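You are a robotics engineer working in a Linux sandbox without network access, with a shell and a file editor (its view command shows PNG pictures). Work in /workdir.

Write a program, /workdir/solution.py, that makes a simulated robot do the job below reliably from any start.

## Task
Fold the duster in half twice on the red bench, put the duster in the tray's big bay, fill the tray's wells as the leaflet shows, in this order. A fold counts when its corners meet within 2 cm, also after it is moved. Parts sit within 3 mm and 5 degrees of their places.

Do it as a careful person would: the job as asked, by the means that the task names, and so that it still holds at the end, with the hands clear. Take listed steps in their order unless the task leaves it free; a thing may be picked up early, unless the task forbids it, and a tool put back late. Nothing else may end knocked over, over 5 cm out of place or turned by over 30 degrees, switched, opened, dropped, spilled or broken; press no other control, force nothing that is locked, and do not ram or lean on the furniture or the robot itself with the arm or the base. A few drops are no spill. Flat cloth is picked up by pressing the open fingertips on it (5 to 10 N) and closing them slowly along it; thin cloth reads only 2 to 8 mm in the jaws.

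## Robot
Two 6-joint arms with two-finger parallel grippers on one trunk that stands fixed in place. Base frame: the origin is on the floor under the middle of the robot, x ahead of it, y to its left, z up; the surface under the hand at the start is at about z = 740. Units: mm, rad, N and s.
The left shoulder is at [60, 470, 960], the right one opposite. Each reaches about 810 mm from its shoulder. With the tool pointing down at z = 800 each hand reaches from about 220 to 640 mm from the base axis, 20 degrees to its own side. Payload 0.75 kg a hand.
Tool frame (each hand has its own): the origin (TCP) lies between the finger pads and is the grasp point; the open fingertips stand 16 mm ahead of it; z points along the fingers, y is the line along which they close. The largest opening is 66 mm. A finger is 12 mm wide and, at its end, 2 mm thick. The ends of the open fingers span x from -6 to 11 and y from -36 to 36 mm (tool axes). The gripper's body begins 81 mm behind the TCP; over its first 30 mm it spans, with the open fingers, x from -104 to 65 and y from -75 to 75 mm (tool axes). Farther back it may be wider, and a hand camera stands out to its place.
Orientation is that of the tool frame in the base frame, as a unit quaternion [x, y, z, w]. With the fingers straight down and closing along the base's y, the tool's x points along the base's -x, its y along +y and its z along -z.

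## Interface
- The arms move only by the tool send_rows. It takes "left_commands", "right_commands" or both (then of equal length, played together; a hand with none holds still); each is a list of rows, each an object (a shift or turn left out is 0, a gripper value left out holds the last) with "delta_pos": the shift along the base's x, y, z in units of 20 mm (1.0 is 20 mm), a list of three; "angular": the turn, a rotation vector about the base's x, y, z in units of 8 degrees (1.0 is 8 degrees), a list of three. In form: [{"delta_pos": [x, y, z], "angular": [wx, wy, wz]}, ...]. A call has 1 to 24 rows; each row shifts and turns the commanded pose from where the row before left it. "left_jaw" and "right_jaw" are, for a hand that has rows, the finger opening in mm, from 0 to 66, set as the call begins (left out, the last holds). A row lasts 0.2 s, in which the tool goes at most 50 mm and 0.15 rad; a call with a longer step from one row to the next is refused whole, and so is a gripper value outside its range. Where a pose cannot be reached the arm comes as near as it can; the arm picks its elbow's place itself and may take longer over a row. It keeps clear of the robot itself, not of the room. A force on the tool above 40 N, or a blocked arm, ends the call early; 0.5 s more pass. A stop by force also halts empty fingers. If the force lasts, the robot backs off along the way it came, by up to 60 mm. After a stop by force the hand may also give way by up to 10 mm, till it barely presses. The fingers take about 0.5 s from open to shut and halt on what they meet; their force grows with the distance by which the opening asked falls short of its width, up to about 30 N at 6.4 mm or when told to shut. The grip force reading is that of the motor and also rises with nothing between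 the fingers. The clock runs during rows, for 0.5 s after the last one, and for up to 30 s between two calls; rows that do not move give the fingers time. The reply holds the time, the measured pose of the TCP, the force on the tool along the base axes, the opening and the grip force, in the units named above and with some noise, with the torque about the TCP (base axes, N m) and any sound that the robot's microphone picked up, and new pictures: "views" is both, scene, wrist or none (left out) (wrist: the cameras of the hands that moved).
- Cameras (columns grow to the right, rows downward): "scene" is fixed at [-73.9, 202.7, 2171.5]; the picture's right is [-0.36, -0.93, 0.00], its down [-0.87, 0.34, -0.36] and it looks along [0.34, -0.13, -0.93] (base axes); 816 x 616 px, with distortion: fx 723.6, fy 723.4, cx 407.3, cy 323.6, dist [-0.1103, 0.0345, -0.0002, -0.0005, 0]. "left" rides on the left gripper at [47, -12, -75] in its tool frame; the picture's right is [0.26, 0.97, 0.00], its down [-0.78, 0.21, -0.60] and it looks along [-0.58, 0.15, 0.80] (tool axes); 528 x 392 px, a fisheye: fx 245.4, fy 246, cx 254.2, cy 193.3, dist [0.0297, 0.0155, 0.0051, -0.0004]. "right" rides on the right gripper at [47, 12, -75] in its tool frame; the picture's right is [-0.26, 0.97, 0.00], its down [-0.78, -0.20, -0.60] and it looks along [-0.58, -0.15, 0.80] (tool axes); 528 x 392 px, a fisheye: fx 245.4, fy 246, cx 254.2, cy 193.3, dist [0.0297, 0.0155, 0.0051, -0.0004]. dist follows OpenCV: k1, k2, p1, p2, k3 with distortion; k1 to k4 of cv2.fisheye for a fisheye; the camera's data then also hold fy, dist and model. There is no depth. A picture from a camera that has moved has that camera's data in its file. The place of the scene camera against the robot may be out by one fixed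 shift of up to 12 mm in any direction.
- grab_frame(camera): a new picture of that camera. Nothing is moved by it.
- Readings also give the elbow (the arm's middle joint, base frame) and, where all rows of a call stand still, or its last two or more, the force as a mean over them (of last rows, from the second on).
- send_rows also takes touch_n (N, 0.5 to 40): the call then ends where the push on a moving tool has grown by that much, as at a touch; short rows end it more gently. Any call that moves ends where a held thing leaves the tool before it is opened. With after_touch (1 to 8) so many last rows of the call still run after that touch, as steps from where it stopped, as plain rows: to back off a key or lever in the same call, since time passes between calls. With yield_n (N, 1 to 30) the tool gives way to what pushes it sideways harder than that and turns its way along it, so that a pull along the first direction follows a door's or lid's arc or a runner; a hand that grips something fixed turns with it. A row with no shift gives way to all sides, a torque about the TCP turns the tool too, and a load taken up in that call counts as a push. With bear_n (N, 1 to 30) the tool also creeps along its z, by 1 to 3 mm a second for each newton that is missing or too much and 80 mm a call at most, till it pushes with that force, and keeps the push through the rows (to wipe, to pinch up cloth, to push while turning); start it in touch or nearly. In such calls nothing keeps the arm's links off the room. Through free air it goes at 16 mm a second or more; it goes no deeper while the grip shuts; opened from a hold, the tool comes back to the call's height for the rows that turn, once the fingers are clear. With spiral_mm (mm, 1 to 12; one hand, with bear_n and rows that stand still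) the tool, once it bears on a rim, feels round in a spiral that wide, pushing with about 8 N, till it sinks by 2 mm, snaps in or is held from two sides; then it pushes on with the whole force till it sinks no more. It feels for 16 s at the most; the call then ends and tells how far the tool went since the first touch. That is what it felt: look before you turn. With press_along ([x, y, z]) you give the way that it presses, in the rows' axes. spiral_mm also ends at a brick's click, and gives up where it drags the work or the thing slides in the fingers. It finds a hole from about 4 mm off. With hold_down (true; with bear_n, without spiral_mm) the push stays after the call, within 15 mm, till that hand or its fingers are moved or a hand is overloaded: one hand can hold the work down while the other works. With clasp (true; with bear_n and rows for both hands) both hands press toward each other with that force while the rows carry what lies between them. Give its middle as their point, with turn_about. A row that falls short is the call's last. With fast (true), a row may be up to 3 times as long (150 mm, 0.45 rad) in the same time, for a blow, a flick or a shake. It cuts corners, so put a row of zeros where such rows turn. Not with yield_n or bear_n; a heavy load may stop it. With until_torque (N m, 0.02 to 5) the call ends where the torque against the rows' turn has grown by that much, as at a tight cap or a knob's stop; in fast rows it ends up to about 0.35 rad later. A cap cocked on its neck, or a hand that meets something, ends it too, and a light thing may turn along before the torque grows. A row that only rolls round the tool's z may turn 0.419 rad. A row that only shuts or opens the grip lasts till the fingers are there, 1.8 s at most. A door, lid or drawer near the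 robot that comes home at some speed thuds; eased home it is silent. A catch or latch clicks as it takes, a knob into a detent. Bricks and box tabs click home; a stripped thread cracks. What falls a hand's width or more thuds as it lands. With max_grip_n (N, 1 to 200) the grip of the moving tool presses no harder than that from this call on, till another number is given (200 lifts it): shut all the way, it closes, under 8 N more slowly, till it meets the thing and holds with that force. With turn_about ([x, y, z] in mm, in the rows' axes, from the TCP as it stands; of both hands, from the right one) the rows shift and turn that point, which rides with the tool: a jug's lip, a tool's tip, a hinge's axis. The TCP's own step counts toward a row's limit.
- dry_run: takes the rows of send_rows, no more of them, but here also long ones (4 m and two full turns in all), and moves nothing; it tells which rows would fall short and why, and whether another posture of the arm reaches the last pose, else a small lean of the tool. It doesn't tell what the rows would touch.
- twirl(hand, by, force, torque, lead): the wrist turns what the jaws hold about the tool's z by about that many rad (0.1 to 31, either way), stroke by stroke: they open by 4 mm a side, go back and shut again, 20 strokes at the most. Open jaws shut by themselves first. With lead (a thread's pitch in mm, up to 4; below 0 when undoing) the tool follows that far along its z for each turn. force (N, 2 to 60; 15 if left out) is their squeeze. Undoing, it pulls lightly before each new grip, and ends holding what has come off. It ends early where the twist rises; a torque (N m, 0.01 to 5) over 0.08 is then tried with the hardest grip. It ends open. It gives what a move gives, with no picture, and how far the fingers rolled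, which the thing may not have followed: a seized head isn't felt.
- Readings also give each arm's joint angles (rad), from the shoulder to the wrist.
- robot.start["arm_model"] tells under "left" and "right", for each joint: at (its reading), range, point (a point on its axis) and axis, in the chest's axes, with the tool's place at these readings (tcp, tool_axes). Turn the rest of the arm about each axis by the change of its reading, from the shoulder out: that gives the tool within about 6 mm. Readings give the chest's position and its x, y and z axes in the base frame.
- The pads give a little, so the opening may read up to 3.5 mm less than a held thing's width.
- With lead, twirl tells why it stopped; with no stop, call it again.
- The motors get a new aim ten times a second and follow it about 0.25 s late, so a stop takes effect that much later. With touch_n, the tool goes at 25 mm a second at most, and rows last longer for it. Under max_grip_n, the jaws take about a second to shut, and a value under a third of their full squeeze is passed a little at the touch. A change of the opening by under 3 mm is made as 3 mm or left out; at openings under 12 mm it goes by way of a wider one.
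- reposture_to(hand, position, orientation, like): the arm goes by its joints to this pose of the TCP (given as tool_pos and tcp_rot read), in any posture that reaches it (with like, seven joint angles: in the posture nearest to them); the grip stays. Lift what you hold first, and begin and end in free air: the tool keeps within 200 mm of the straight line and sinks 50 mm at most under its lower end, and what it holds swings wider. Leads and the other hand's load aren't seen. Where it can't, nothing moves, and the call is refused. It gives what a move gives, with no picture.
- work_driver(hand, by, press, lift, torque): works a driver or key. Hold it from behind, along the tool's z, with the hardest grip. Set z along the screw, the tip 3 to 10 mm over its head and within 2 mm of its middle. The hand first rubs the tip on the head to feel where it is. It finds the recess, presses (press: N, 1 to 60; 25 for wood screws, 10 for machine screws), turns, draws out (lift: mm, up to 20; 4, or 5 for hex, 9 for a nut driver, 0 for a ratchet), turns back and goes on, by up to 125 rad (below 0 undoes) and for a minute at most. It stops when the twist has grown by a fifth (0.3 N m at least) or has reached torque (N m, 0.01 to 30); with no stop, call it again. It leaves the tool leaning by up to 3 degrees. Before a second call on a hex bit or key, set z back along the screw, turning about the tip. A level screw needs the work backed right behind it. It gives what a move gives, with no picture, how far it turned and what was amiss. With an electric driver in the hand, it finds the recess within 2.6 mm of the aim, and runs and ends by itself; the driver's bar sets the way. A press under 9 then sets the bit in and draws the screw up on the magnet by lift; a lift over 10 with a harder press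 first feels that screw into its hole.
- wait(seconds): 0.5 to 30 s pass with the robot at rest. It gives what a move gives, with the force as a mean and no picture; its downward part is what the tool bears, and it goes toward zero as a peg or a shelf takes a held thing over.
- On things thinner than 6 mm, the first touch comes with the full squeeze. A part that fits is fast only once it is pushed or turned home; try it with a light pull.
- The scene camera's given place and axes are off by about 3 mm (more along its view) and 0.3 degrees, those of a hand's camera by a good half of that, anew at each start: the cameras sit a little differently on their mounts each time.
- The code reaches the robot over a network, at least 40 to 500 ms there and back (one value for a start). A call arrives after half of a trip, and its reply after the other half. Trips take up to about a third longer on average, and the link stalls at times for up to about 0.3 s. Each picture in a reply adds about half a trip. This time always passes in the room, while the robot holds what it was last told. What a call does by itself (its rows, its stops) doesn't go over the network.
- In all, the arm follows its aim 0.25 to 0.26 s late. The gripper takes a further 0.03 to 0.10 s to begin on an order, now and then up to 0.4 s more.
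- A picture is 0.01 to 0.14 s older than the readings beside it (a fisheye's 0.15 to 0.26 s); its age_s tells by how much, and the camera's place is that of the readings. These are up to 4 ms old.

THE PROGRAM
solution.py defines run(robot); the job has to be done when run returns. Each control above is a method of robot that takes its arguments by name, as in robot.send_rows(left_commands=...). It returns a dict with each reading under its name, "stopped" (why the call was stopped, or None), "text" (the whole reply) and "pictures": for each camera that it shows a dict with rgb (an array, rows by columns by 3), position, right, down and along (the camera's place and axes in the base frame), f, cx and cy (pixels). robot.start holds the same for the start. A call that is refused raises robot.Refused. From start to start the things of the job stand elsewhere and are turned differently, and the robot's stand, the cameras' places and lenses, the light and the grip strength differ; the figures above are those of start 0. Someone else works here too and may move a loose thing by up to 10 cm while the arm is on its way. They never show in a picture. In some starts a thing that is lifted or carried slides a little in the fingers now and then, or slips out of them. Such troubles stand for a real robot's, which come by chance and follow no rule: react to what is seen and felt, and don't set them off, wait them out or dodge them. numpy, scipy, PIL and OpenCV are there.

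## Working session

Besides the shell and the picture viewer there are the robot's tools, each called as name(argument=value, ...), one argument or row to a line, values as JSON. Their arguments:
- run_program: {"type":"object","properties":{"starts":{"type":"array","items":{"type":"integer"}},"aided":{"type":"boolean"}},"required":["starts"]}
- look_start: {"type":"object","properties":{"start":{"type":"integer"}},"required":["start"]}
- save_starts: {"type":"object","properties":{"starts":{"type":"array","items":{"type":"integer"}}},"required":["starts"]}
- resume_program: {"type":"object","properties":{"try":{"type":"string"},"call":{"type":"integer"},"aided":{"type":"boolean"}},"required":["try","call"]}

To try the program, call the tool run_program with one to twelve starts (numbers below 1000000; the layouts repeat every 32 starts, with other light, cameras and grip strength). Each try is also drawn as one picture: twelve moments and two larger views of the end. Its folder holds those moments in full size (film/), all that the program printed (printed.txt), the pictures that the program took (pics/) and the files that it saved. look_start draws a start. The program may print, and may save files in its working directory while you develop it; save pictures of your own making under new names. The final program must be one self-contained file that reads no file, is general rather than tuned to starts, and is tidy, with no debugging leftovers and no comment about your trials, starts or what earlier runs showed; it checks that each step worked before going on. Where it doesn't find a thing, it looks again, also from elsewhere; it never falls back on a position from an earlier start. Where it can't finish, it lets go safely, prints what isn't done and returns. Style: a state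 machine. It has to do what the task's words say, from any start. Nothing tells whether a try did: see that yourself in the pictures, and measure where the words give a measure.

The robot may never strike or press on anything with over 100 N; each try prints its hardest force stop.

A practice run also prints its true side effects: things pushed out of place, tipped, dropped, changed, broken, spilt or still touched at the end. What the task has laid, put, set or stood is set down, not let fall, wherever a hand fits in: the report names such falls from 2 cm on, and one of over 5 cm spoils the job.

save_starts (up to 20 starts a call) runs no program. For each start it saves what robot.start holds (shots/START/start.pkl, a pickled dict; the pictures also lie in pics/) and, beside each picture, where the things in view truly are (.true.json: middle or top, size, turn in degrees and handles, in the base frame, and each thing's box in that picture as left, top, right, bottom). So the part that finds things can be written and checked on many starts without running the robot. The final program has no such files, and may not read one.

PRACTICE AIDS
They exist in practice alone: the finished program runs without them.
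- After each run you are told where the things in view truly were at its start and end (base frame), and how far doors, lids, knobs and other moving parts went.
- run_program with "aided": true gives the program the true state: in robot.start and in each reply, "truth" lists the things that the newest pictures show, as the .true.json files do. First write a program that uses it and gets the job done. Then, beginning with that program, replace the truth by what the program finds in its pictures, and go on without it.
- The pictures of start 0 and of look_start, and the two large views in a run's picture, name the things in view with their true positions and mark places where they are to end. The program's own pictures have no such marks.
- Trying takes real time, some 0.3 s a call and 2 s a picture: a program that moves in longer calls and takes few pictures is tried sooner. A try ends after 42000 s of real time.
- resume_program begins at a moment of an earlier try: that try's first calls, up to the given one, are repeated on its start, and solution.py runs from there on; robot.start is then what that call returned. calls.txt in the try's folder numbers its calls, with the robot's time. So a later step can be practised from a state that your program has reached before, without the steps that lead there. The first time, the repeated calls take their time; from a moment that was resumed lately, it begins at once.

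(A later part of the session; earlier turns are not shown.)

```bash
cd /workdir/dev; cat src/40_cloth.py src/45_fold.py
```

```text
# ---------------------------------------------------------------- seeing the duster

DUSTER = 310.0
CLOTH_Z = BENCH_Z + 2
CLOTH_GRID = Grid((170, 860), (-560, 400), 1.5)


def largest_patch(mask):
    count, labels, stats, _ = cv2.connectedComponentsWithStats(mask.astype(np.uint8))
    return labels == 1 + np.argmax(stats[1:, cv2.CC_STAT_AREA]) if count > 1 else mask > 0


def cloth_pixels(view, site):
    """Where a picture shows the duster, and where the bare bench.

    Its sheen is as pale as the tray's wood, so pale pixels count only off the tray.
    """
    rgb = cv2.GaussianBlur(balanced(view), (0, 0), 0.8)
    red, yellow = hues(rgb)
    tint = (red > 0.02) & (red < 0.32) & (rgb[..., 0] > 32)
    sure = cv2.morphologyEx(np.uint8(tint & (yellow > 0.58)), cv2.MORPH_OPEN, disc(1))
    pale = np.uint8(tint & (yellow > 0.26) & (rgb[..., 0] > 90))
    blot_out(pale, view, to_world(site.tray, box_corners(
        *((-side / 2 - 4, side / 2 + 4) for side in TRAY_SIZE), (BENCH_Z, TRAY_RIM_Z + 3))))
    cloth = (cv2.dilate(sure, disc(1)) > 0) & (yellow > 0.45) | (cv2.erode(pale, disc(1)) > 0)
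    return np.uint8(cloth), np.uint8(is_bench(rgb) & ~cloth)


@dataclass
class Corner:
    point: np.ndarray
    angle: float
    sides: np.ndarray       # the two directions in which the outline leaves it
    index: int

    @property
    def inward(self):
        return unit(self.sides.sum(0))


class Outline:
    """The duster's outline on the bench, carved out of several views."""

    def __init__(self, views, site, z=CLOTH_Z):
        points = CLOTH_GRID.points(z)
        seen, cloth, bench = np.zeros((3,) + points.shape[:2])
        for view in views:
            layers = np.dstack([view.clear, *cloth_pixels(view, site)]) * view.clear[..., None]
            layers = view.sample(layers.astype(np.float32), points) > 0.5
            seen, cloth, bench = seen + layers[..., 0], cloth + layers[..., 1], bench + layers[..., 2]
        self.bare = (bench > 0).astype(np.uint8)
        mask = ((2 * cloth >= np.maximum(seen, 1)) & (bench == 0)
                & (outside_by(to_local(site.tray, points), *WELL_BAY) > 0)).astype(np.uint8)
        self.mask = ndimage.binary_fill_holes(
            largest_patch(cv2.morphologyEx(mask, cv2.MORPH_CLOSE, disc(2)))).astype(np.uint8)
        self.area = self.mask.sum() * CLOTH_GRID.step ** 2
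        if self.area < 1000:
            raise Trouble("the duster is not in view")
        cells = cv2.findContours(self.mask, cv2.RETR_EXTERNAL, cv2.CHAIN_APPROX_NONE)[0][0][:, 0]
        loop = ndimage.gaussian_filter1d(CLOTH_GRID.place(cells), 1.0, axis=0, mode="wrap")
        run = np.r_[0, np.cumsum(norm(np.diff(loop, axis=0)))]
        marks = np.arange(run[-1])
        self.points = np.c_[np.interp(marks, run, loop[:, 0]), np.interp(marks, run, loop[:, 1]),
                            np.full(len(marks), z)]
        self.middle = points[self.mask > 0].mean(0)

    def covers(self, points):
        return sample(self.mask, CLOTH_GRID.cell(np.atleast_2d(points)), cv2.INTER_NEAREST) > 0

    def stretch(self, start, end):
        return self.points[np.arange(start, end) % len(self.points)]

    def corners(self, widest=135 * DEG):
        """The convex corners, with their sides fitted as straight lines."""
        ahead, behind = (unit(np.roll(self.points, k, 0) - self.points) for k in (-18, 18))
        angles = np.arccos(np.clip((ahead * behind).sum(1), -1, 1))
        angles[~self.covers(self.points + unit(ahead + behind) * 6)] = np.pi
        found = []
        for i in np.flatnonzero((angles == ndimage.minimum_filter1d(angles, 31, mode="wrap"))
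                                & (angles < widest)):
            runs = self.stretch(i + 5, i + 32), self.stretch(i - 31, i - 4)[::-1]
            sides = unit([run[14:].mean(0) - run[:13].mean(0) for run in runs])
            angle = np.arccos(np.clip(sides[0] @ sides[1], -1, 1))
            found.append(Corner(self.points[i] - unit(sides.sum(0)) * 2.5, angle, sides, i))
        return found

    def is_free(self, corner):
        """Whether the bare bench shows round a corner, so that no shadow of the robot cuts it."""
        around = corner.point + 10 * np.array([-corner.inward, *-corner.sides])
        return sample(self.bare, CLOTH_GRID.cell(around), cv2.INTER_NEAREST).sum() >= 2

    def corner_near(self, point, inward, within):
        """The free corner that faces this way and lies nearest to a point, or None."""
        corners = [corner for corner in self.corners() if self.is_free(corner)
                   and corner.inward @ inward > 0.6 and norm((corner.point - point)[:2]) < within]
        return min(corners, key=lambda corner: norm(corner.point - point), default=None)

    def sides(self, length, slack):
        """Pairs of square corners with a straight edge of about this length between them, each
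        as (fault, left, right) for someone who looks across that edge onto the duster."""
        found = []
        for left, right in itertools.permutations(self.corners(), 2):
            way = unit(left.point - right.point)
            across = np.cross(way, UP)
            edge = np.linspace(left.point, right.point, 12)[1:-1]
            skews = [np.arccos(np.clip(corner.inward @ unit(across + way * sign), -1, 1))
                     for corner, sign in ((left, -1), (right, 1))]
            fault = max(abs(norm(left.point - right.point) - length) / slack, max(skews) / (28 * DEG),
                        *(abs(corner.angle - 85 * DEG) / (30 * DEG) for corner in (left, right)))
            if (fault < 1 and self.covers(edge + across * 30).all()
                    and self.covers(edge - across * 25).sum() < 2):
                found.append((fault, left, right))
        return sorted(found, key=lambda side: side[0])

    def box(self):
        """The short and the long side of the smallest rectangle round it."""
        return sorted(cv2.minAreaRect(np.float32(self.points[:, :2]))[1])


def see_duster(rig, site, target=None, z=CLOTH_Z):
    """Look at the duster with both hands, then from above with the arms out of the way."""
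    target = np.array([site.front + 190, site.lane, z]) if target is None else target
    travel(rig, {arm: arm.gazing((min(target[0], 430), site.lane + arm.side * 210, 1080), target,
                                 below=14 * DEG) for arm in rig.arms},
           jaws=dict.fromkeys(rig.arms, OPEN))
    views = [rig.look(arm) for arm in rig.arms]
    travel(rig, {arm: arm.rest for arm in rig.arms})
    outline = Outline(views + [rig.overview()], site, z)
    dbg("see", outline.area / DUSTER ** 2, np.array(outline.box()), [(*k.point[:2].astype(int).tolist(), round(k.angle / DEG)) for k in outline.corners()])
    keep("outline", outline)
    return outline
# ---------------------------------------------------------------- handling the duster

ONE_PLY_GAP = 44.0      # openings that gather a corner of the spread and of the folded duster
TWO_PLY_GAP = 54.0
PINCH_DEPTH = 0.45      # how far inside a corner the fingertips meet, as a share of that opening
EMPTY_GAP = 0.6         # shut jaws with nothing between them read less
HANDS_APART = 18.0


def tip_of(arm):
    return arm.p + arm.axes[:, 2] * TIP


def pressing(arm, pose):
    """The aim under a pose on the bench that gives a press of about 8 N: an arm that reaches
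    far is softer."""
    return shifted(pose, -UP * 10 * (norm((pose[0] - arm.shoulder)[:2]) / 600) ** 2)


def pinch_poses(arm, site, point, ridge, gap, price=lambda yaw: 0.0):
    """(cost, pose) of the poses whose open fingertips both touch the bench at a point, the best
    first: upright, and shutting across the heading ridge."""
    found, point = [], at_height(point, BENCH_Z + 1)
    for yaw, pitch in itertools.product(ridge + np.arange(0, 360, 12) * DEG,
                                        np.arange(-28, 50, 7) * DEG):
        cost = 2 * wrap(yaw - ridge, np.pi) ** 2 + 0.5 * abs(pitch) + price(yaw)
        pose = pitched(point, yaw, pitch, TIP)
        if cost < 6 and room(pose, gap, site.blocks()) > 5 and arm.reaches(*pose):
            found.append((cost, pose))
    return sorted(found, key=lambda choice: choice[0])


def check_holding(arms):
    for arm in arms:
        if arm.gap < EMPTY_GAP:
            raise Trouble(f"the {arm.name} hand does not hold the duster")


@dataclass
class Pinch:
    """How a hand holds a corner of the duster."""
    offset: np.ndarray      # from the fingertips to the corner, in the hand's heading
    twist: float            # the hand's heading less that of the corner's diagonal
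    gap: float              # the opening that gathered it

    @property
    def depth(self):
        """From the corner to the fingertips, along and across the corner's diagonal."""
        return -rot_z(self.twist) @ self.offset


def pinch(rig, site, poses, corners, gap):
    """Pinch up the duster at poses (arm -> pose), following corners (arm -> corner) as a close
    look shows them. Gives the Pinch of each of these corners."""
    travel(rig, {arm: aloft(arm, shifted(pose, UP * 12 - pose[1][:, 2] * 38), 0)
                 for arm, pose in poses.items()}, jaws=dict.fromkeys(poses, OPEN))
    poses, corners = dict(poses), dict(corners)
    for arm in poses:
        outline = Outline([rig.look(arm)], site)
        if arm in corners:
            corner = outline.corner_near(corners[arm].point, corners[arm].inward, 30) or corners[arm]
            dbg("   close look", arm.name, corner.point - corners[arm].point, round(corner.angle / DEG))
            poses[arm], corners[arm] = shifted(poses[arm], corner.point - corners[arm].point), corner
        if not outline.covers(poses[arm][0] + poses[arm][1][:, 2] * TIP + BALL * 6).any():
            raise Trouble("the duster is not where it was")
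    rig.move({arm: [shifted(pose, UP * 18)] for arm, pose in poses.items()},
             jaws=dict.fromkeys(poses, gap))
    rig.move({arm: [pressing(arm, pose)] for arm, pose in poses.items()}, speed=50, free=False)
    pinches = {arm: Pinch(at_height(corner.point - tip_of(arm), 0) @ rot_z(yaw_of(arm.axes)),
                          wrap(yaw_of(arm.axes) - heading(corner.inward)), gap)
               for arm, corner in corners.items()}
    dbg("   pressed", [(a.name[0], round(yaw_of(a.axes) / DEG), round(norm(tilt_of(a.axes)) / DEG), a.p - p[0], a.force.round(), a in pinches and (pinches[a].depth[:2], round(pinches[a].twist / DEG))) for a, p in poses.items()])
    rig.grip(dict.fromkeys(poses, 0), rows=6, max_grip_n=40)
    rig.move({arm: [shifted(pose, UP * 20)] for arm, pose in poses.items()}, speed=80)
    dbg("   pinched", [arm.gap for arm in poses], [rig.look(arm) and "" for arm in poses])
    keep("truth", "pinched")
    check_holding(poses)
    return pinches


def leaning_off(arm, tip, other_tip, angle):
    """The tilt that takes a hand's body away from the other hand."""
    return leaning(heading(along(arm.bearing(tip)) + unit(other_tip - tip) * 1.2), angle)


class Hold:
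    """Both hands holding an edge of the duster.

    The yaws are their headings when that edge runs along y. The upright hands lean as little
    as they can, and with level jaws.
    """

    def __init__(self, rig, site, span, yaws, pinches=None, upright=()):
        self.rig, self.site, self.span, self.yaws = rig, site, span, yaws
        self.pinches, self.upright = pinches, upright

    @classmethod
    def by_corners(cls, rig, site, width, pinches, upright):
        diagonals = {arm: -arm.side * np.pi / 4 for arm in pinches}
        span = width + sum((rot_z(diagonals[arm]) @ pinches[arm].depth)[1] * arm.side for arm in pinches)
        return cls(rig, site, span, {arm: diagonals[arm] + pinches[arm].twist for arm in pinches},
                   pinches, upright)

    def poses(self, tips, swing=0.0):
        """Poses with the fingertips at tips, leaning apart and off the robot as they must."""
        blocks = self.site.fixtures()
        for lean, back in sorted(itertools.product(np.arange(0, 76, 5) * DEG,
                                                   np.arange(0, 31, 10) * DEG),
                                 key=lambda choice: choice[0] + 3 * choice[1]):
            poses = {}
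            for arm, tip in tips.items():
                bearing = arm.bearing(tip)
                yaw = bearing + np.clip(wrap(self.yaws[arm] + swing - bearing), -2.7, 2.7)
                tilt = (leaning(yaw, max(lean - 35 * DEG, 0)) if arm in self.upright else
                        leaning_off(arm, tip, tips[self.rig.other(arm)], min(lean, 50 * DEG)))
                poses[arm] = arm.eased(tip, yaw, tilt + leaning(np.pi, back), tip=TIP)
            if (all(pose and room(pose, 25, blocks) > 3 for pose in poses.values())
                    and apart(*poses.values(), 25) > HANDS_APART):
                return poses
        raise Trouble("the hands have no room to hold the duster there")

    def go(self, *steps, speed=100.0, rest=1):
        done = self.rig.move({arm: [step[arm] for step in steps] for arm in self.rig.arms},
                             speed, rest=rest)
        check_holding(self.rig.arms)
        if not done:
            raise Trouble(f"the duster could not be moved: {self.rig.halt}")

    def at(self, x, y, z, swing=0.0, slack=0.0):
        half = along(swing + np.pi / 2) * (self.span - slack) / 2
        return self.poses({arm: np.array([x, y, z]) + half * arm.side for arm in self.rig.arms}, swing)

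    def lift(self, length, y):
        """Raise the edge till the duster hangs, turning it to run along y."""
        left, right = (tip_of(arm) for arm in self.rig.arms)
        start, swing = (left + right) / 2, wrap(heading(left - right) - np.pi / 2)
        end = np.array([max(self.site.front + 60, 360), y, BENCH_Z + length + 30])
        slack = max(self.span - norm(left - right), 0)
        stages = [(0.35, 0.35, 0), (0.8, 0.75, 0)] + [
            (1, 1, turned) for turned in np.linspace(0, 1, 2 + int(abs(swing) / 0.35))[1:]]
        self.go(*(self.at(*(start + (end - start) * [share, share, rise]), swing * (1 - turned),
                          slack * (1 - turned)) for share, rise, turned in stages), speed=120)

    def draw_on(self, length, y, inset, height):
        """Let the duster hang in front of the bench and draw it on over the edge, which smooths
        it, till its free end lies inset from that edge and the hands are at this height."""
        front = self.site.front
        self.go(self.at(front - 28, y, BENCH_Z + length + 35), rest=3)
        self.go(self.at(front - 28, y, BENCH_Z + length - 80),
                self.at(front + 90, y, BENCH_Z + height + 30),
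                self.at(front + inset + length - 10 - 0.65 * height, y, BENCH_Z + height), speed=90)

    def release(self, arms):
        self.rig.grip(dict.fromkeys(arms, 24), rows=4)
        self.withdraw(arms)

    def withdraw(self, arms):
        self.rig.move({arm: [aloft(arm, shifted(arm.aim, UP * 55), 0)] for arm in arms}, speed=90, rest=2)

    def smooth_out(self):
        """Undo the pinches: press the upright hands on the bench and open them there."""
        self.rig.move({arm: [pressing(arm, shifted(arm.aim, UP * (CLOTH_Z + 3 - tip_of(arm)[2])))]
                       for arm in self.upright}, speed=40, free=False)
        dbg("   smooth", [(tip_of(arm), arm.force) for arm in self.upright])
        self.rig.grip({arm: pinch.gap if arm in self.upright else 24
                       for arm, pinch in self.pinches.items()}, rows=4)
        self.withdraw(self.rig.arms)

    def lay_down(self):
        self.go(self.poses({arm: at_height(tip_of(arm) + [0.6 * (tip_of(arm)[2] - BENCH_Z), 0, 0],
                                           BENCH_Z + 14) for arm in self.rig.arms}), speed=70)
        self.release(self.rig.arms)

    def over(self, corners, back, height):
        """Poses that hold the pinched corners over those on the bench, drawn back along x."""
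        swing = wrap(heading(corners[self.rig.left] - corners[self.rig.right]) - np.pi / 2)
        tips = {arm: at_height(corners[arm] - rot_z(self.yaws[arm] + swing) @ pinch.offset
                               + along(swing) * back, BENCH_Z + height)
                for arm, pinch in self.pinches.items()}
        excess = tips[self.rig.left] - tips[self.rig.right]
        excess = unit(excess) * max(norm(excess) - self.span - 4, 0) / 2
        return self.poses({arm: tip - excess * arm.side for arm, tip in tips.items()}, swing)

    def free_corners(self, expected, within):
        """The corners of the end that lies on the bench, as the hands over it see them."""
        views = {arm: self.rig.look(arm) for arm in self.rig.arms}
        found = {arm: Outline([view], self.site).corner_near(
            expected[arm], along(-arm.side * np.pi / 4), within) for arm, view in views.items()}
        if not all(found.values()):
            outline = Outline([*views.values(), self.rig.overview()], self.site)
            dbg("   own views", [bool(k) for k in found.values()])
            found = {arm: corner or outline.corner_near(expected[arm], along(-arm.side * np.pi / 4), within)
                     for arm, corner in found.items()}
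        dbg("   free corners", [k and (k.point, round(k.angle / DEG)) for k in found.values()])
        keep("truth", "free")
        return found if all(found.values()) else None

    def fold_back(self, width, y, inset):
        """Bring the held corners back onto the free ones; False if these don't lie flat."""
        rig = self.rig
        ends = {arm: np.array([self.site.front + inset, y + arm.side * width / 2, CLOTH_Z])
                for arm in rig.arms}
        self.go(self.over(ends, 110, 125), self.over(ends, 50, 100), rest=2)
        corners = self.free_corners(ends, 95)
        if (not corners or abs(norm(corners[rig.left].point - corners[rig.right].point) - width) > 22
                or max(corner.angle for corner in corners.values()) > 115 * DEG):
            return False
        ends = {arm: corner.point for arm, corner in corners.items()}
        self.go(self.over(ends, 25, 40), speed=80, rest=2)
        corners = self.free_corners(ends, 20) or corners
        ends = {arm: corner.point for arm, corner in corners.items()}
        self.go(self.over(ends, 0, 20), speed=50)
        self.go(self.over(ends, 0, 6), speed=40)
        dbg("   placed", [tip_of(arm) for arm in rig.arms], [round(norm(tilt_of(arm.axes)) / DEG) for arm in rig.arms], [rig.look(arm) and "" for arm in rig.arms])
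        keep("truth", "placed")
        self.smooth_out()
        dbg("   released", [rig.look(arm) and "" for arm in rig.arms])
        keep("truth", "released")
        return True


def corner_poses(arm, site, corner, gap, backward=1.5):
    """The pinch_poses at a corner, with a price on those whose camera faces off the duster."""
    return pinch_poses(arm, site, corner.point + corner.inward * gap * PINCH_DEPTH,
                       heading(corner.inward), gap,
                       lambda yaw: backward * (along(yaw) @ corner.inward < 0.2))


def pinch_beside(rig, site, arm, corner, gap):
    """Pinch a corner while the other hand holds on."""
    pose = next((pose for _, pose in corner_poses(arm, site, corner, gap)
                 if all(apart(shifted(pose, UP * rise), rig.other(arm).aim, OPEN) > HANDS_APART
                        for rise in (0, 50, 100))), None)
    if pose is None:
        raise Trouble(f"the {arm.name} hand can't get at the duster's corner")
    return pinch(rig, site, {arm: pose}, {arm: corner}, gap)


def take_side(rig, site, outline):
    """Pinch the handiest side of the spread duster by its corners; None if there is none."""
    plans = []
    for fault, *corners in outline.sides(DUSTER - 5, 25)[:4]:
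        choices = [corner_poses(arm, site, corner, ONE_PLY_GAP) for arm, corner in zip(rig.arms, corners)]
        if all(choices) and unit(corners[0].point - corners[1].point)[1] > -0.55:
            plans.append((3 * fault + sum(choice[0][0] for choice in choices),
                          [choice[0][1] for choice in choices], corners))
    if not plans:
        return None
    _, poses, corners = min(plans, key=lambda plan: plan[0])
    dbg("take side", len(plans), _, corners[0].point, corners[1].point)
    pinches = pinch(rig, site, dict(zip(rig.arms, poses)), dict(zip(rig.arms, corners)), ONE_PLY_GAP)
    return Hold.by_corners(rig, site, DUSTER, pinches, rig.arms)


def take_end(rig, site, outline):
    """Pinch an end of the once folded duster: first its folded corner, then the two loose
    ones, which lie toward the robot."""
    plans = []
    for _, *side in outline.sides(DUSTER / 2, 30):
        corners = dict(zip(rig.arms, side))
        lead, other = sorted(corners, key=lambda arm: corners[arm].point[0])
        choices = [corner_poses(other, site, corners[other], TWO_PLY_GAP, backward=0),
                   corner_poses(lead, site, corners[lead], TWO_PLY_GAP)]
        if all(choices):
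            plans.append((choices[0][0][0] + choices[1][0][0], choices[0][0][1], lead, other, corners))
    if not plans:
        raise Trouble("no end of the folded duster is within reach")
    _, pose, lead, other, corners = min(plans, key=lambda plan: plan[0])
    dbg("take end", len(plans), _, lead.name, corners[lead].point, corners[other].point)
    pinches = pinch(rig, site, {other: pose}, {other: corners[other]}, TWO_PLY_GAP)
    tip = tip_of(other)
    asides = (other.eased(tip, yaw_of(other.axes), leaning_off(other, tip, corners[lead].point, lean * DEG),
                          tip=TIP) for lean in (55, 45, 35))
    rig.move({other: [next((pose for pose in asides if pose and room(pose, 0, site.blocks()) > 5),
                           other.aim)]})
    pinches.update(pinch_beside(rig, site, lead, corners[lead], TWO_PLY_GAP))
    return Hold.by_corners(rig, site, norm(corners[lead].point - corners[other].point), pinches, [lead])


def fold(hold, width, y):
    """Fold a held duster in half; False if it had to be laid down unfolded."""
    inset = max(30, 305 - hold.site.front)
    for last in (False, False, True):
        hold.lift(DUSTER, y)
        hold.draw_on(DUSTER, y, inset, 120)
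        if not last and hold.fold_back(width, y, inset):
            return True
    hold.lay_down()
    return False


def edge_spots(outline):
    """Places just inside the outline, a hand's width from a corner: (fault, point, inward)."""
    spots = []
    for corner, sign in itertools.product(outline.corners(), (1, -1)):
        run = outline.stretch(corner.index + sign * 75 - 15, corner.index + sign * 75 + 15)
        point, way = run.mean(0), unit(run[-1] - run[0])
        inward = np.cross(UP, way) * (1 if outline.covers(point + np.cross(UP, way) * 8)[0] else -1)
        bend = abs(unit(point - corner.point) @ inward) + (75 - norm(point - corner.point)) / 30
        spots.append((bend + abs(corner.angle - 85 * DEG), point + inward * 12, inward))
    return spots


def pinch_nearest_corner(rig, site, arm, middle):
    """Have a hand pinch the corner of the duster that lies nearest to the robot."""
    travel(rig, {arm: arm.gazing(middle + [-10, arm.side * 150, 210], middle, below=5 * DEG)},
           jaws={arm: OPEN})
    outline = Outline([rig.look(arm), rig.overview()], site)
    keep("outline", outline)
    corner = min(filter(outline.is_free, outline.corners(150 * DEG)),
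                 key=lambda corner: corner.point[0], default=None)
    if corner is None:
        raise Trouble("the duster trails no corner")
    dbg("nearest corner", corner.point, corner.angle / DEG)
    return pinch_beside(rig, site, arm, corner, ONE_PLY_GAP)


def shake_out(rig, site, outline, attempt):
    """Open a heaped duster.

    Hung from a point beside one corner, it trails the opposite corner. Stretched between these
    two it falls in a lopsided fold that bares a third corner, next to the second.
    """
    front, y = site.front, site.lane
    spots = sorted(edge_spots(outline), key=lambda spot: spot[0] + (spot[1][1] - y) / 400)
    for _, point, inward in spots[attempt % 3:] + spots:
        first = rig.right if point[1] < y + 40 else rig.left
        poses = pinch_poses(first, site, point, heading(inward), 40)
        if poses:
            break
    else:
        raise Trouble("the duster lies out of reach")
    dbg("first grip", first.name, point)
    pinch(rig, site, {first: poses[0][1]}, {}, 40)
    second, yaw = rig.other(first), yaw_of(first.axes)

    def dangle(x, y, z):
        return first.eased(np.array([x, y, z]), yaw, most=80 * DEG, tip=TIP)

    lane = first.side * 30 + y / 2
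    route = [dangle(min(outline.middle[0], 480), (outline.middle[1] + point[1]) / 2, BENCH_Z + 240),
             dangle(front + 60, lane, BENCH_Z + 420), dangle(front - 50, lane, BENCH_Z + 420),
             dangle(front - 25, lane, BENCH_Z + 230), dangle(front + 120, lane, BENCH_Z + 170),
             dangle(max(front, 270) + 330, lane + first.side * 40, BENCH_Z + 130)]
    if not all(route) or not rig.move({first: route}, speed=110):
        raise Trouble("the duster could not be lifted")
    check_holding([first])
    pinches = pinch_nearest_corner(rig, site, second, np.array([front + 130, lane, CLOTH_Z]))
    hold = Hold(rig, site, min(norm(tip_of(first) - tip_of(second)) + 25, 350),
                {first: yaw, second: -second.side * np.pi / 2})
    hold.lift(245, y + 15)
    hold.draw_on(245, y + 15, max(50, 330 - front), 50)
    hold.release([first])
    pinches.update(pinch_nearest_corner(rig, site, first, np.array([front + 110, y, CLOTH_Z])))
    hold = Hold.by_corners(rig, site, DUSTER, pinches, rig.arms)
    dbg("spans", hold.span, norm(tip_of(first) - tip_of(second)))
    hold.span = min(hold.span, norm(tip_of(first) - tip_of(second)) + 15)
    return hold


def stow(rig, site, corner):
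    """Take the folded duster by its four corners and draw it into the big bay."""
    arm = rig.right
    poses = pinch_poses(arm, site, corner.point + corner.inward * 26, heading(corner.inward), OPEN,
                        lambda yaw: 0.5 * (along(yaw) @ corner.inward < 0))
    if not poses:
        raise Trouble("the folded duster lies out of reach")
    pinch(rig, site, {arm: poses[0][1]}, {arm: corner}, OPEN)
    way = along(site.tray[2] - np.pi / 4)
    yaw = yaw_of(arm.axes) + heading(-way) - heading(corner.inward)
    end = site.on_tray(*BIG_BAY[:2], TRAY_FLOOR_Z) + way * 88
    start = tip_of(arm) + corner.inward * 70
    route = [arm.eased(at_height(start, BENCH_Z + 250), yaw_of(arm.axes), tip=TIP)] + [
        arm.eased(end - way * back + UP * height, yaw, tip=TIP)
        for back, height in ((260, 245), (170, 185), (90, 115), (25, 55), (0, 14))]
    if not all(route) or not rig.move({arm: route}, speed=100):
        raise Trouble("the duster could not be carried to the tray")
    check_holding([arm])
    dbg("   in bay", rig.look(arm) and arm.gap)
    keep("truth", "in bay")
    rig.grip({arm: 30}, rows=4)
    rig.move({arm: [aloft(arm, shifted(arm.aim, UP * 60), 0)]}, speed=80)


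def put_down_duster(rig, site):
    """Lay the duster on the bench, however the hands have it."""
    holding = [arm for arm in rig.arms if EMPTY_GAP <= arm.gap < 12]
    for arm in rig.arms:
        if arm not in holding:
            travel(rig, {arm: arm.rest}, jaws={arm: OPEN})
    if not holding:
        return
    if max(tip_of(arm)[2] for arm in holding) > BENCH_Z + 60:
        x, spread = max(site.front, 270), 110 * (len(holding) - 1)
        rig.move({arm: [arm.eased(np.array([x + ahead, site.lane / 2 + arm.side * spread, BENCH_Z + height]),
                                  -arm.side * np.pi / 4, tip=TIP)
                        for ahead, height in ((70, 380), (100, 200), (250, 25))] for arm in holding},
                 speed=110)
    rig.grip(dict.fromkeys(holding, 30), rows=4)
    travel(rig, {arm: arm.rest for arm in holding})
```

```bash
cd /workdir/dev; cat src/35_survey.py src/50_shapes.py
```

```text
class Site:
    """Where the bench, the tray and the parts are."""

    def __init__(self, bench, tray):
        self.bench, self.tray = bench, tray
        self.parts = {}

    def on_bench(self, x, y, z=BENCH_Z):
        return to_world(self.bench, (x, y, z))

    def on_tray(self, x, y, z=TRAY_PLATE_Z):
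        return to_world(self.tray, (x, y, z))

    @property
    def front(self):
        """The x of the bench's near edge."""
        return self.on_bench(-BENCH_SIZE[0] / 2, -self.bench[1])[0]

    @property
    def lane(self):
        """The y at which the duster is worked on: beside the tray, and off the middle, so
        that both hands reach one of its ends."""
        least = to_world(self.tray, TRAY_OUTER_EDGES[:, 0])[:, 1].max() + DUSTER / 2 + 55
        return float(np.clip(least, 60, 120) if least > -55 else max(least, -65))

    def floor(self, p):
        """The height of the surface under a place."""
        p = to_local(self.tray, p)
        if outside_by(p, *BIG_BAY) < 0:
            return TRAY_FLOOR_Z
        return TRAY_PLATE_Z if outside_by(p, 0, 0, *TRAY_SIZE) < 0 else BENCH_Z

    def fixtures(self):
        """The tray, and the space behind it, where the leaflet slopes back."""
        return [Block(self.tray, TRAY_SIZE, TRAY_RIM_Z)] + [
            Block((*self.on_tray(420 + back, 0)[:2], self.tray[2]), (400, 660), BENCH_Z + top)
            for back, top in ((0, 100), (25, 190), (50, 285))]

    def blocks(self, but=None):
        return self.fixtures() + [part.block() for name, part in self.parts.items() if name != but]


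def take_views(rig, poses):
    poses = {arm: [pose] for arm, pose in poses.items() if pose is not None}
    if poses:
        rig.move(poses, speed=220, rest=2)
    return [(arm, rig.look(arm)) for arm in poses]


def calibration_tour(rig, site):
    """Pairs of poses, spread over where the hands will work, that face the landmarks."""
    wells, bay = site.on_tray(-110, 0), site.on_tray(30, 0)
    near_left, far_left = site.on_bench(-300, 600), site.on_bench(300, 600)
    middle = site.on_bench(-330, 0)
    left = [((-250, 130, 930), wells), ((-120, 200, 1010), wells), ((-240, 420, 920), near_left),
            ((-80, 480, 920), near_left), ((60, 440, 930), far_left), ((-40, 260, 900), middle),
            ((-290, 300, 900), middle), ((-300, 560, 900), far_left), ((0, 300, 900), far_left)]
    right = [((-150, -110, 880), wells), ((-40, -100, 880), wells), ((-170, 0, 840), wells),
             ((-130, 90, 850), wells), ((-160, 230, 890), wells), ((-30, 250, 900), wells),
             ((20, 60, 870), wells), ((-190, 60, 960), bay), ((-140, 340, 920), bay)]
    for (a, a_target), (b, b_target) in zip(left, right):
        yield {rig.left: rig.left.gazing(site.on_bench(*a), a_target),
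               rig.right: rig.right.gazing(site.on_tray(*b), b_target)}


def survey(rig):
    """Find the bench and the tray and calibrate the arms against them."""
    views = []
    for rounds in ([(370, 270, -45), (340, 440, 20)], [(440, 230, 0), (300, 350, -80)]):
        for x, y, yaw in rounds:
            views += take_views(rig, {arm: arm.eased(np.array([x, arm.side * y, 1040.0]),
                                                     arm.side * yaw * DEG) for arm in rig.arms})
        views += take_views(rig, {arm: arm.rest for arm in rig.arms})
        scene = rig.overview()
        seen = [scene, scene] + [view for _, view in views]
        site = Site(find_bench(seen), find_tray(seen))
        dbg("coarse", site.bench, site.tray)
        if site.bench is None or site.tray is None:
            continue
        for poses in calibration_tour(rig, site):
            views += take_views(rig, poses)
        site.bench, site.tray, misses = calibrate(rig, scene, views, site.bench, site.tray)
        dbg("fine", site.bench, site.tray, misses * 10, rig.scene_error, rig.left.error, rig.right.error)
        keep("calib", site.bench, site.tray, rig.scene_error, rig.left.error, rig.right.error)
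        if np.percentile(misses, 75) < 0.6:
            return site, [arm.locate(view) for arm, view in views]
    raise Trouble("the bench and the tray were not found")
# ---------------------------------------------------------------- the parts' looks

class Shape:
    """A part as it stands on the origin: round (one size) or square (two sizes), made of
    bands (top, share of the full size at the top, colour)."""

    def __init__(self, size, *bands):
        self.size, self.height, self.colour = size, bands[-1][0], bands[0][2]
        self.round = len(size) == 1
        self.period = 0 if self.round else np.pi / 2 if size[0] == size[1] else np.pi
        if self.round:
            rim = circle_edges(0, 0, *size, 0, 16)
            ring = circle_edges(0, 0, *size, 0, 48)[:, 0]
        else:
            rim = rectangle_edges(0, 0, *size, 0, 4, 2)
            ring = rectangle_edges(0, 0, *size, 0, 1, 0)[:, 0]
        self.radius = norm(ring).max()
        skin, self.pieces, bottom, below = [], [[ring]], 0, 1
        for top, share, colour in bands:
            count = max(1, round((top - bottom) / 8))
            for part in (np.arange(count) + 0.5) / count:
                skin += [(p * (below + (share - below) * part) + UP * (bottom + (top - bottom) * part),
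                          unit(normal + UP * (below - share) * 1.5), colour) for p, _, normal in rim]
            if below < 1:
                self.pieces.append([ring * below + UP * bottom])
            self.pieces[-1].append(ring * share + UP * top)
            bottom, below = top, share
        for p in np.r_[rim[::2, 0] * 0.85, rim[1::4, 0] * 0.45]:
            skin += [(p, -UP, self.colour), (p * below + UP * bottom, UP, bands[-1][2])]
        self.points, self.normals, self.colours = (np.array(column) for column in zip(*skin))
        self.pieces = [np.concatenate(piece) for piece in self.pieces]


def bottle(colour):
    return Shape((36,), (19, 1, colour), (45, 1, "label"), (62, 1, colour), (75, 0.58, colour),
                 (90, 0.58, "black"))


def stick(colour):
    return Shape((18, 18), (23, 1, colour), (33, 1, "band"), (56, 1, colour))


SHAPES = {
    "soap bottle": bottle("blue"),
    "oil bottle": bottle("orange"),
    "beeswax tin": Shape((48,), (36, 1, "green")),
    "cork rubber": Shape((30, 46), (50, 1, "cork")),
    "cream filler stick": stick("cream"),
    "red filler stick": stick("red"),
    "black filler stick": stick("black"),
}

# Ranges of the log red-to-green ratio, the log green-to-blue ratio and the log brightness.
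COLOURS = {
    "blue": ((-2, -0.12), (-2, -0.18), (3.4, 9)),
    "orange": ((0.26, 0.7), (0.5, 3), (3.4, 9)),
    "green": ((-2, -0.09), (0.01, 0.6), (2.6, 9)),
    "cork": ((0.195, 0.33), (0.19, 0.44), (3.7, 9)),
    "cream": ((0.0, 0.09), (0.1, 0.28), (4.2, 9)),
    "red": ((0.55, 2), (0.0, 0.3), (3.6, 9)),
    "black": ((-0.08, 0.15), (-0.16, 0.07), (0, 4.4)),
    "label": ((-0.04, 0.1), (-0.04, 0.14), (4.2, 9)),
    "band": ((-0.1, 0.12), (-0.08, 0.09), (3.9, 5.1)),
}


def colour_map(view, colour):
    """How well each pixel fits a colour, from 0 to 1."""
    if "tones" not in view.maps:
        level = np.log(cv2.GaussianBlur(balanced(view), (0, 0), 0.7) + 6)
        view.maps["tones"] = level[..., 0] - level[..., 1], level[..., 1] - level[..., 2], level.max(2)
    if colour not in view.maps:
        beyond = [np.maximum(low - tone, tone - high) / soft for tone, (low, high), soft
                  in zip(view.maps["tones"], COLOURS[colour], (0.035, 0.04, 0.2))]
        view.maps[colour] = cv2.GaussianBlur(np.clip(1 - np.max(beyond, 0), 0, 1), (0, 0), 0.8)
    return view.maps[colour]


class Part:
    """A part in a pose: the middle of its foot, and its axes."""

    def __init__(self, name, foot, axes):
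        self.name, self.shape, self.foot, self.axes = name, SHAPES[name], np.array(foot, float), axes
        self.middle = self.foot + axes[:, 2] * self.shape.height / 2
        self.lean = np.arccos(np.clip(axes[2, 2], -1, 1))

    def within(self, pose):
        return Part(self.name, (self.foot - pose[0]) @ pose[1], pose[1].T @ self.axes)

    def carried(self, pose):
        return Part(self.name, pose[0] + pose[1] @ self.foot, pose[1] @ self.axes)

    def nudged(self, change, frame=np.eye(3)):
        """Shifted and turned about its middle, along and about the frame's axes."""
        spin = turn(frame @ change[3:] * DEG)
        return Part(self.name, self.middle + frame @ change[:3] + spin @ (self.foot - self.middle),
                    spin @ self.axes)

    def skin(self):
        return self.foot + self.shape.points @ self.axes.T

    def block(self):
        top = self.skin()[:, 2].max()
        if self.lean < 10 * DEG:
            return Block((*self.middle[:2], heading(self.axes[:, 0])), self.shape.size, top)
        place = (*self.middle[:2], heading(self.axes[:, 2]))
        return Block(place, tuple(np.ptp(to_local(place, self.skin()), axis=0)[:2]), top)

    def outline(self, view):
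        """Samples of its outline as the view would show it: point, direction, outward normal."""
        sight = unit(self.middle - view.position)
        across = np.linalg.svd(sight[None])[2][1:]
        edges, hulls = [], []
        for piece in self.shape.pieces[::-1]:
            points = self.foot + piece @ self.axes.T

            def flat(p):
                return np.float32((p - view.position) @ across.T * 1e3
                                  / ((p - view.position) @ sight)[:, None])

            hull = points[cv2.convexHull(flat(points), returnPoints=False)[:, 0]]
            sides = np.roll(hull, -1, 0) - hull
            run = np.r_[0, np.cumsum(norm(sides))]
            marks = np.arange(1, run[-1], 2.0)
            side = np.searchsorted(run, marks) - 1
            ways = unit(sides[side])
            spots = hull[side] + ways * (marks - run[side])[:, None]
            normals = unit(np.cross(ways, spots - view.position))
            normals *= np.sign((normals * (spots - points.mean(0))).sum(1))[:, None]
            shown = [all(cv2.pointPolygonTest(front, tuple(map(float, spot)), False) < 0
                         for front in hulls) for spot in flat(spots)]
            edges.append(np.stack([spots, ways, normals], 1)[shown])
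            hulls.append(flat(hull))
        return np.concatenate(edges)


def likeness(shape, middles, axes, views):
    """For each pose, how much of the part's skin the views show in its own colours, less how
    much of its main colour they show just outside its outline."""
    turned = np.swapaxes(axes, 1, 2)
    points = middles[:, None] + (shape.points - UP * shape.height / 2) @ turned
    normals = shape.normals @ turned
    sums = np.zeros((4, len(middles)))
    for view in views:
        sight = view.position - points
        facing = (unit(sight) * normals).sum(-1)
        pixels = view.project(points)
        weight = sample(view.clear, pixels, cv2.INTER_NEAREST) * view.focal[0] / norm(sight)
        fit = np.zeros(facing.shape)
        for colour in set(shape.colours):
            fit[:, shape.colours == colour] = sample(colour_map(view, colour),
                                                     pixels[:, shape.colours == colour])
        spill = view.sample(colour_map(view, shape.colour),
                            points + unit(normals - unit(sight) * facing[..., None])
                            * (shape.radius + 6))
        inner, outer = weight * np.maximum(facing - 0.1, 0), weight * (abs(facing) < 0.6)
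        sums += [(inner * fit).sum(1), inner.sum(1), (outer * spill).sum(1), outer.sum(1)]
    return sums[0] / (sums[1] + 3) - sums[2] / (sums[3] + 3)


def colour_spots(shape, views, z):
    """Places at height z where patches of the part's colour and about its size show."""
    spots = []
    for view in views:
        mask = cv2.morphologyEx(((colour_map(view, shape.colour) > 0.5) * view.clear).astype(np.uint8),
                                cv2.MORPH_OPEN, disc(1))
        _, _, stats, centres = cv2.connectedComponentsWithStats(mask)
        places = view.hit(centres, z)
        share = (stats[:, cv2.CC_STAT_AREA] * (norm(places - view.position) / view.focal[0]) ** 2
                 / (2 * shape.radius * shape.height))
        spots += list(places[1:][(share[1:] > 0.07) & (share[1:] < 2)])
    return np.reshape(spots, (-1, 3))


def stances(shape, toppled):
    """The ways it can rest: its axes before any turn, and the height of its middle."""
    if not toppled:
        return [(np.eye(3), shape.height / 2)]
    sides = dict(zip(shape.size, (0, np.pi / 2)))
    return [(rot_y(np.pi / 2) @ rot_z(roll), side / 2) for side, roll in sides.items()]


def search(name, views, spot, floor, toppled):
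    """The likeliest pose near a spot, and its likeness."""
    shape, best = SHAPES[name], (-1, None)
    views = sorted((view for view in views if view.sees(spot + BALL * 15).mean() > 0.3),
                   key=lambda view: norm(view.position - spot) / view.focal[0])[:6]
    period = 2 * np.pi if toppled else shape.period
    for lying, height in stances(shape, toppled):
        place, yaws = at_height(spot, 0), np.arange(0, period + 1e-3, 0.4)
        for step in (12, 8, 4, 2, 1):
            tries = place + box_corners(*[np.linspace(-1, 1, 5 if step > 8 else 3) * step
                                          * (2 if step > 8 else 1)] * 2, yaws)
            axes = np.array([rot_z(yaw) @ lying for yaw in tries[:, 2]])
            middles = tries * [1, 1, 0] + UP * (floor + height)
            scores = likeness(shape, middles, axes, views)
            i = np.argmax(scores)
            place, yaws = tries[i], np.unique(np.array([-1, 0, 1]) * step / 32 * (period > 0))
        if scores[i] > best[0]:
            best = scores[i], Part(name, middles[i] - axes[i][:, 2] * shape.height / 2, axes[i])
    return best


def edge_colours(view):
    if "edges" not in view.maps:
        view.maps["edges"] = np.sqrt(cv2.GaussianBlur(balanced(view), (0, 0), 0.7) + 20) * 20
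    return view.maps["edges"]


def trace(part, views, spread, frame=np.eye(3), reaches=(5, 3, 2)):
    """Fit the part's outline to the edges in the views, moving it by about spread at most."""
    change, spread = np.zeros(6), np.maximum(spread, 0.01)

    def residuals(view, reach):
        now = part.nudged(change, frame)
        edges = now.outline(view)
        found, pixels, normals = snap(view, edge_colours(view), edges, reach, 8)
        own = (edges[found, 0] - now.foot) @ now.axes

        def misses(values):
            moved = part.nudged(values, frame)
            return ((view.project(moved.foot + own @ moved.axes.T) - pixels) * normals).sum(1)
        return np.r_[:6], misses

    for reach in reaches:
        change = improve([residuals(view, reach) for view in views], change, np.zeros(6), spread,
                         max(0.6, reach / 4), steps=3)
    return part.nudged(change, frame)


def support(part, views):
    """The share of the part's outline that lies on edges in the views."""
    on, seen = 0, 1
    for view in views:
        edges = part.outline(view)
        found, pixels, _ = snap(view, edge_colours(view), edges, 3, 8)
        on += np.exp(-0.5 * (norm(view.project(edges[found, 0]) - pixels) / 0.8) ** 2).sum()
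        seen += view.sees(edges[:, 0]).sum()
    return on / seen


def find_part(name, views, site, near=None):
    """The part as the views show it, upright or fallen over, or None."""
    shape = SHAPES[name]
    spots = colour_spots(shape, views, BENCH_Z + shape.height * 0.5)
    spots = spots[outside_by(to_local(site.bench, spots), 0, 0, *BENCH_SIZE) < 0]
    starts = [] if near is None else [near]
    if len(spots):
        spots = spots[np.argsort(-likeness(shape, spots, np.tile(np.eye(3), (len(spots), 1, 1)), views))]
    while len(spots) and len(starts) < 6:
        starts.append(spots[0])
        spots = spots[norm(spots - spots[0]) > 25]
    score, part = 0.4, None
    for toppled, spot in itertools.product((False, True), starts):
        if score < 0.68:
            other = search(name, views, spot, site.floor(spot), toppled)
            if other[0] - 0.06 * toppled > score:
                score, part = other[0] - 0.06 * toppled, other[1]
    if part is None:
        dbg("find", name, 0.0, "nothing")
        return None
    views = sorted((view for view in views if view.sees(part.skin()).mean() > 0.5),
                   key=lambda view: norm(view.position - part.middle) / view.focal[0])[:3]
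    swings = (0,) if shape.round or part.lean > 0.1 else (-30, -15, 0, 15, 30, 45)
    part = max((trace(part.nudged(np.r_[0, 0, 0, 0, 0, swing]), views, (4, 4, 0, 0, 0, 12),
                      reaches=(9, 5, 3, 2)) for swing in swings), key=lambda fit: support(fit, views))
    dbg("find", name, score, support(part, views), part.foot, round(part.lean / DEG), round(heading(part.axes[:, 1]) / DEG))
    return part
```

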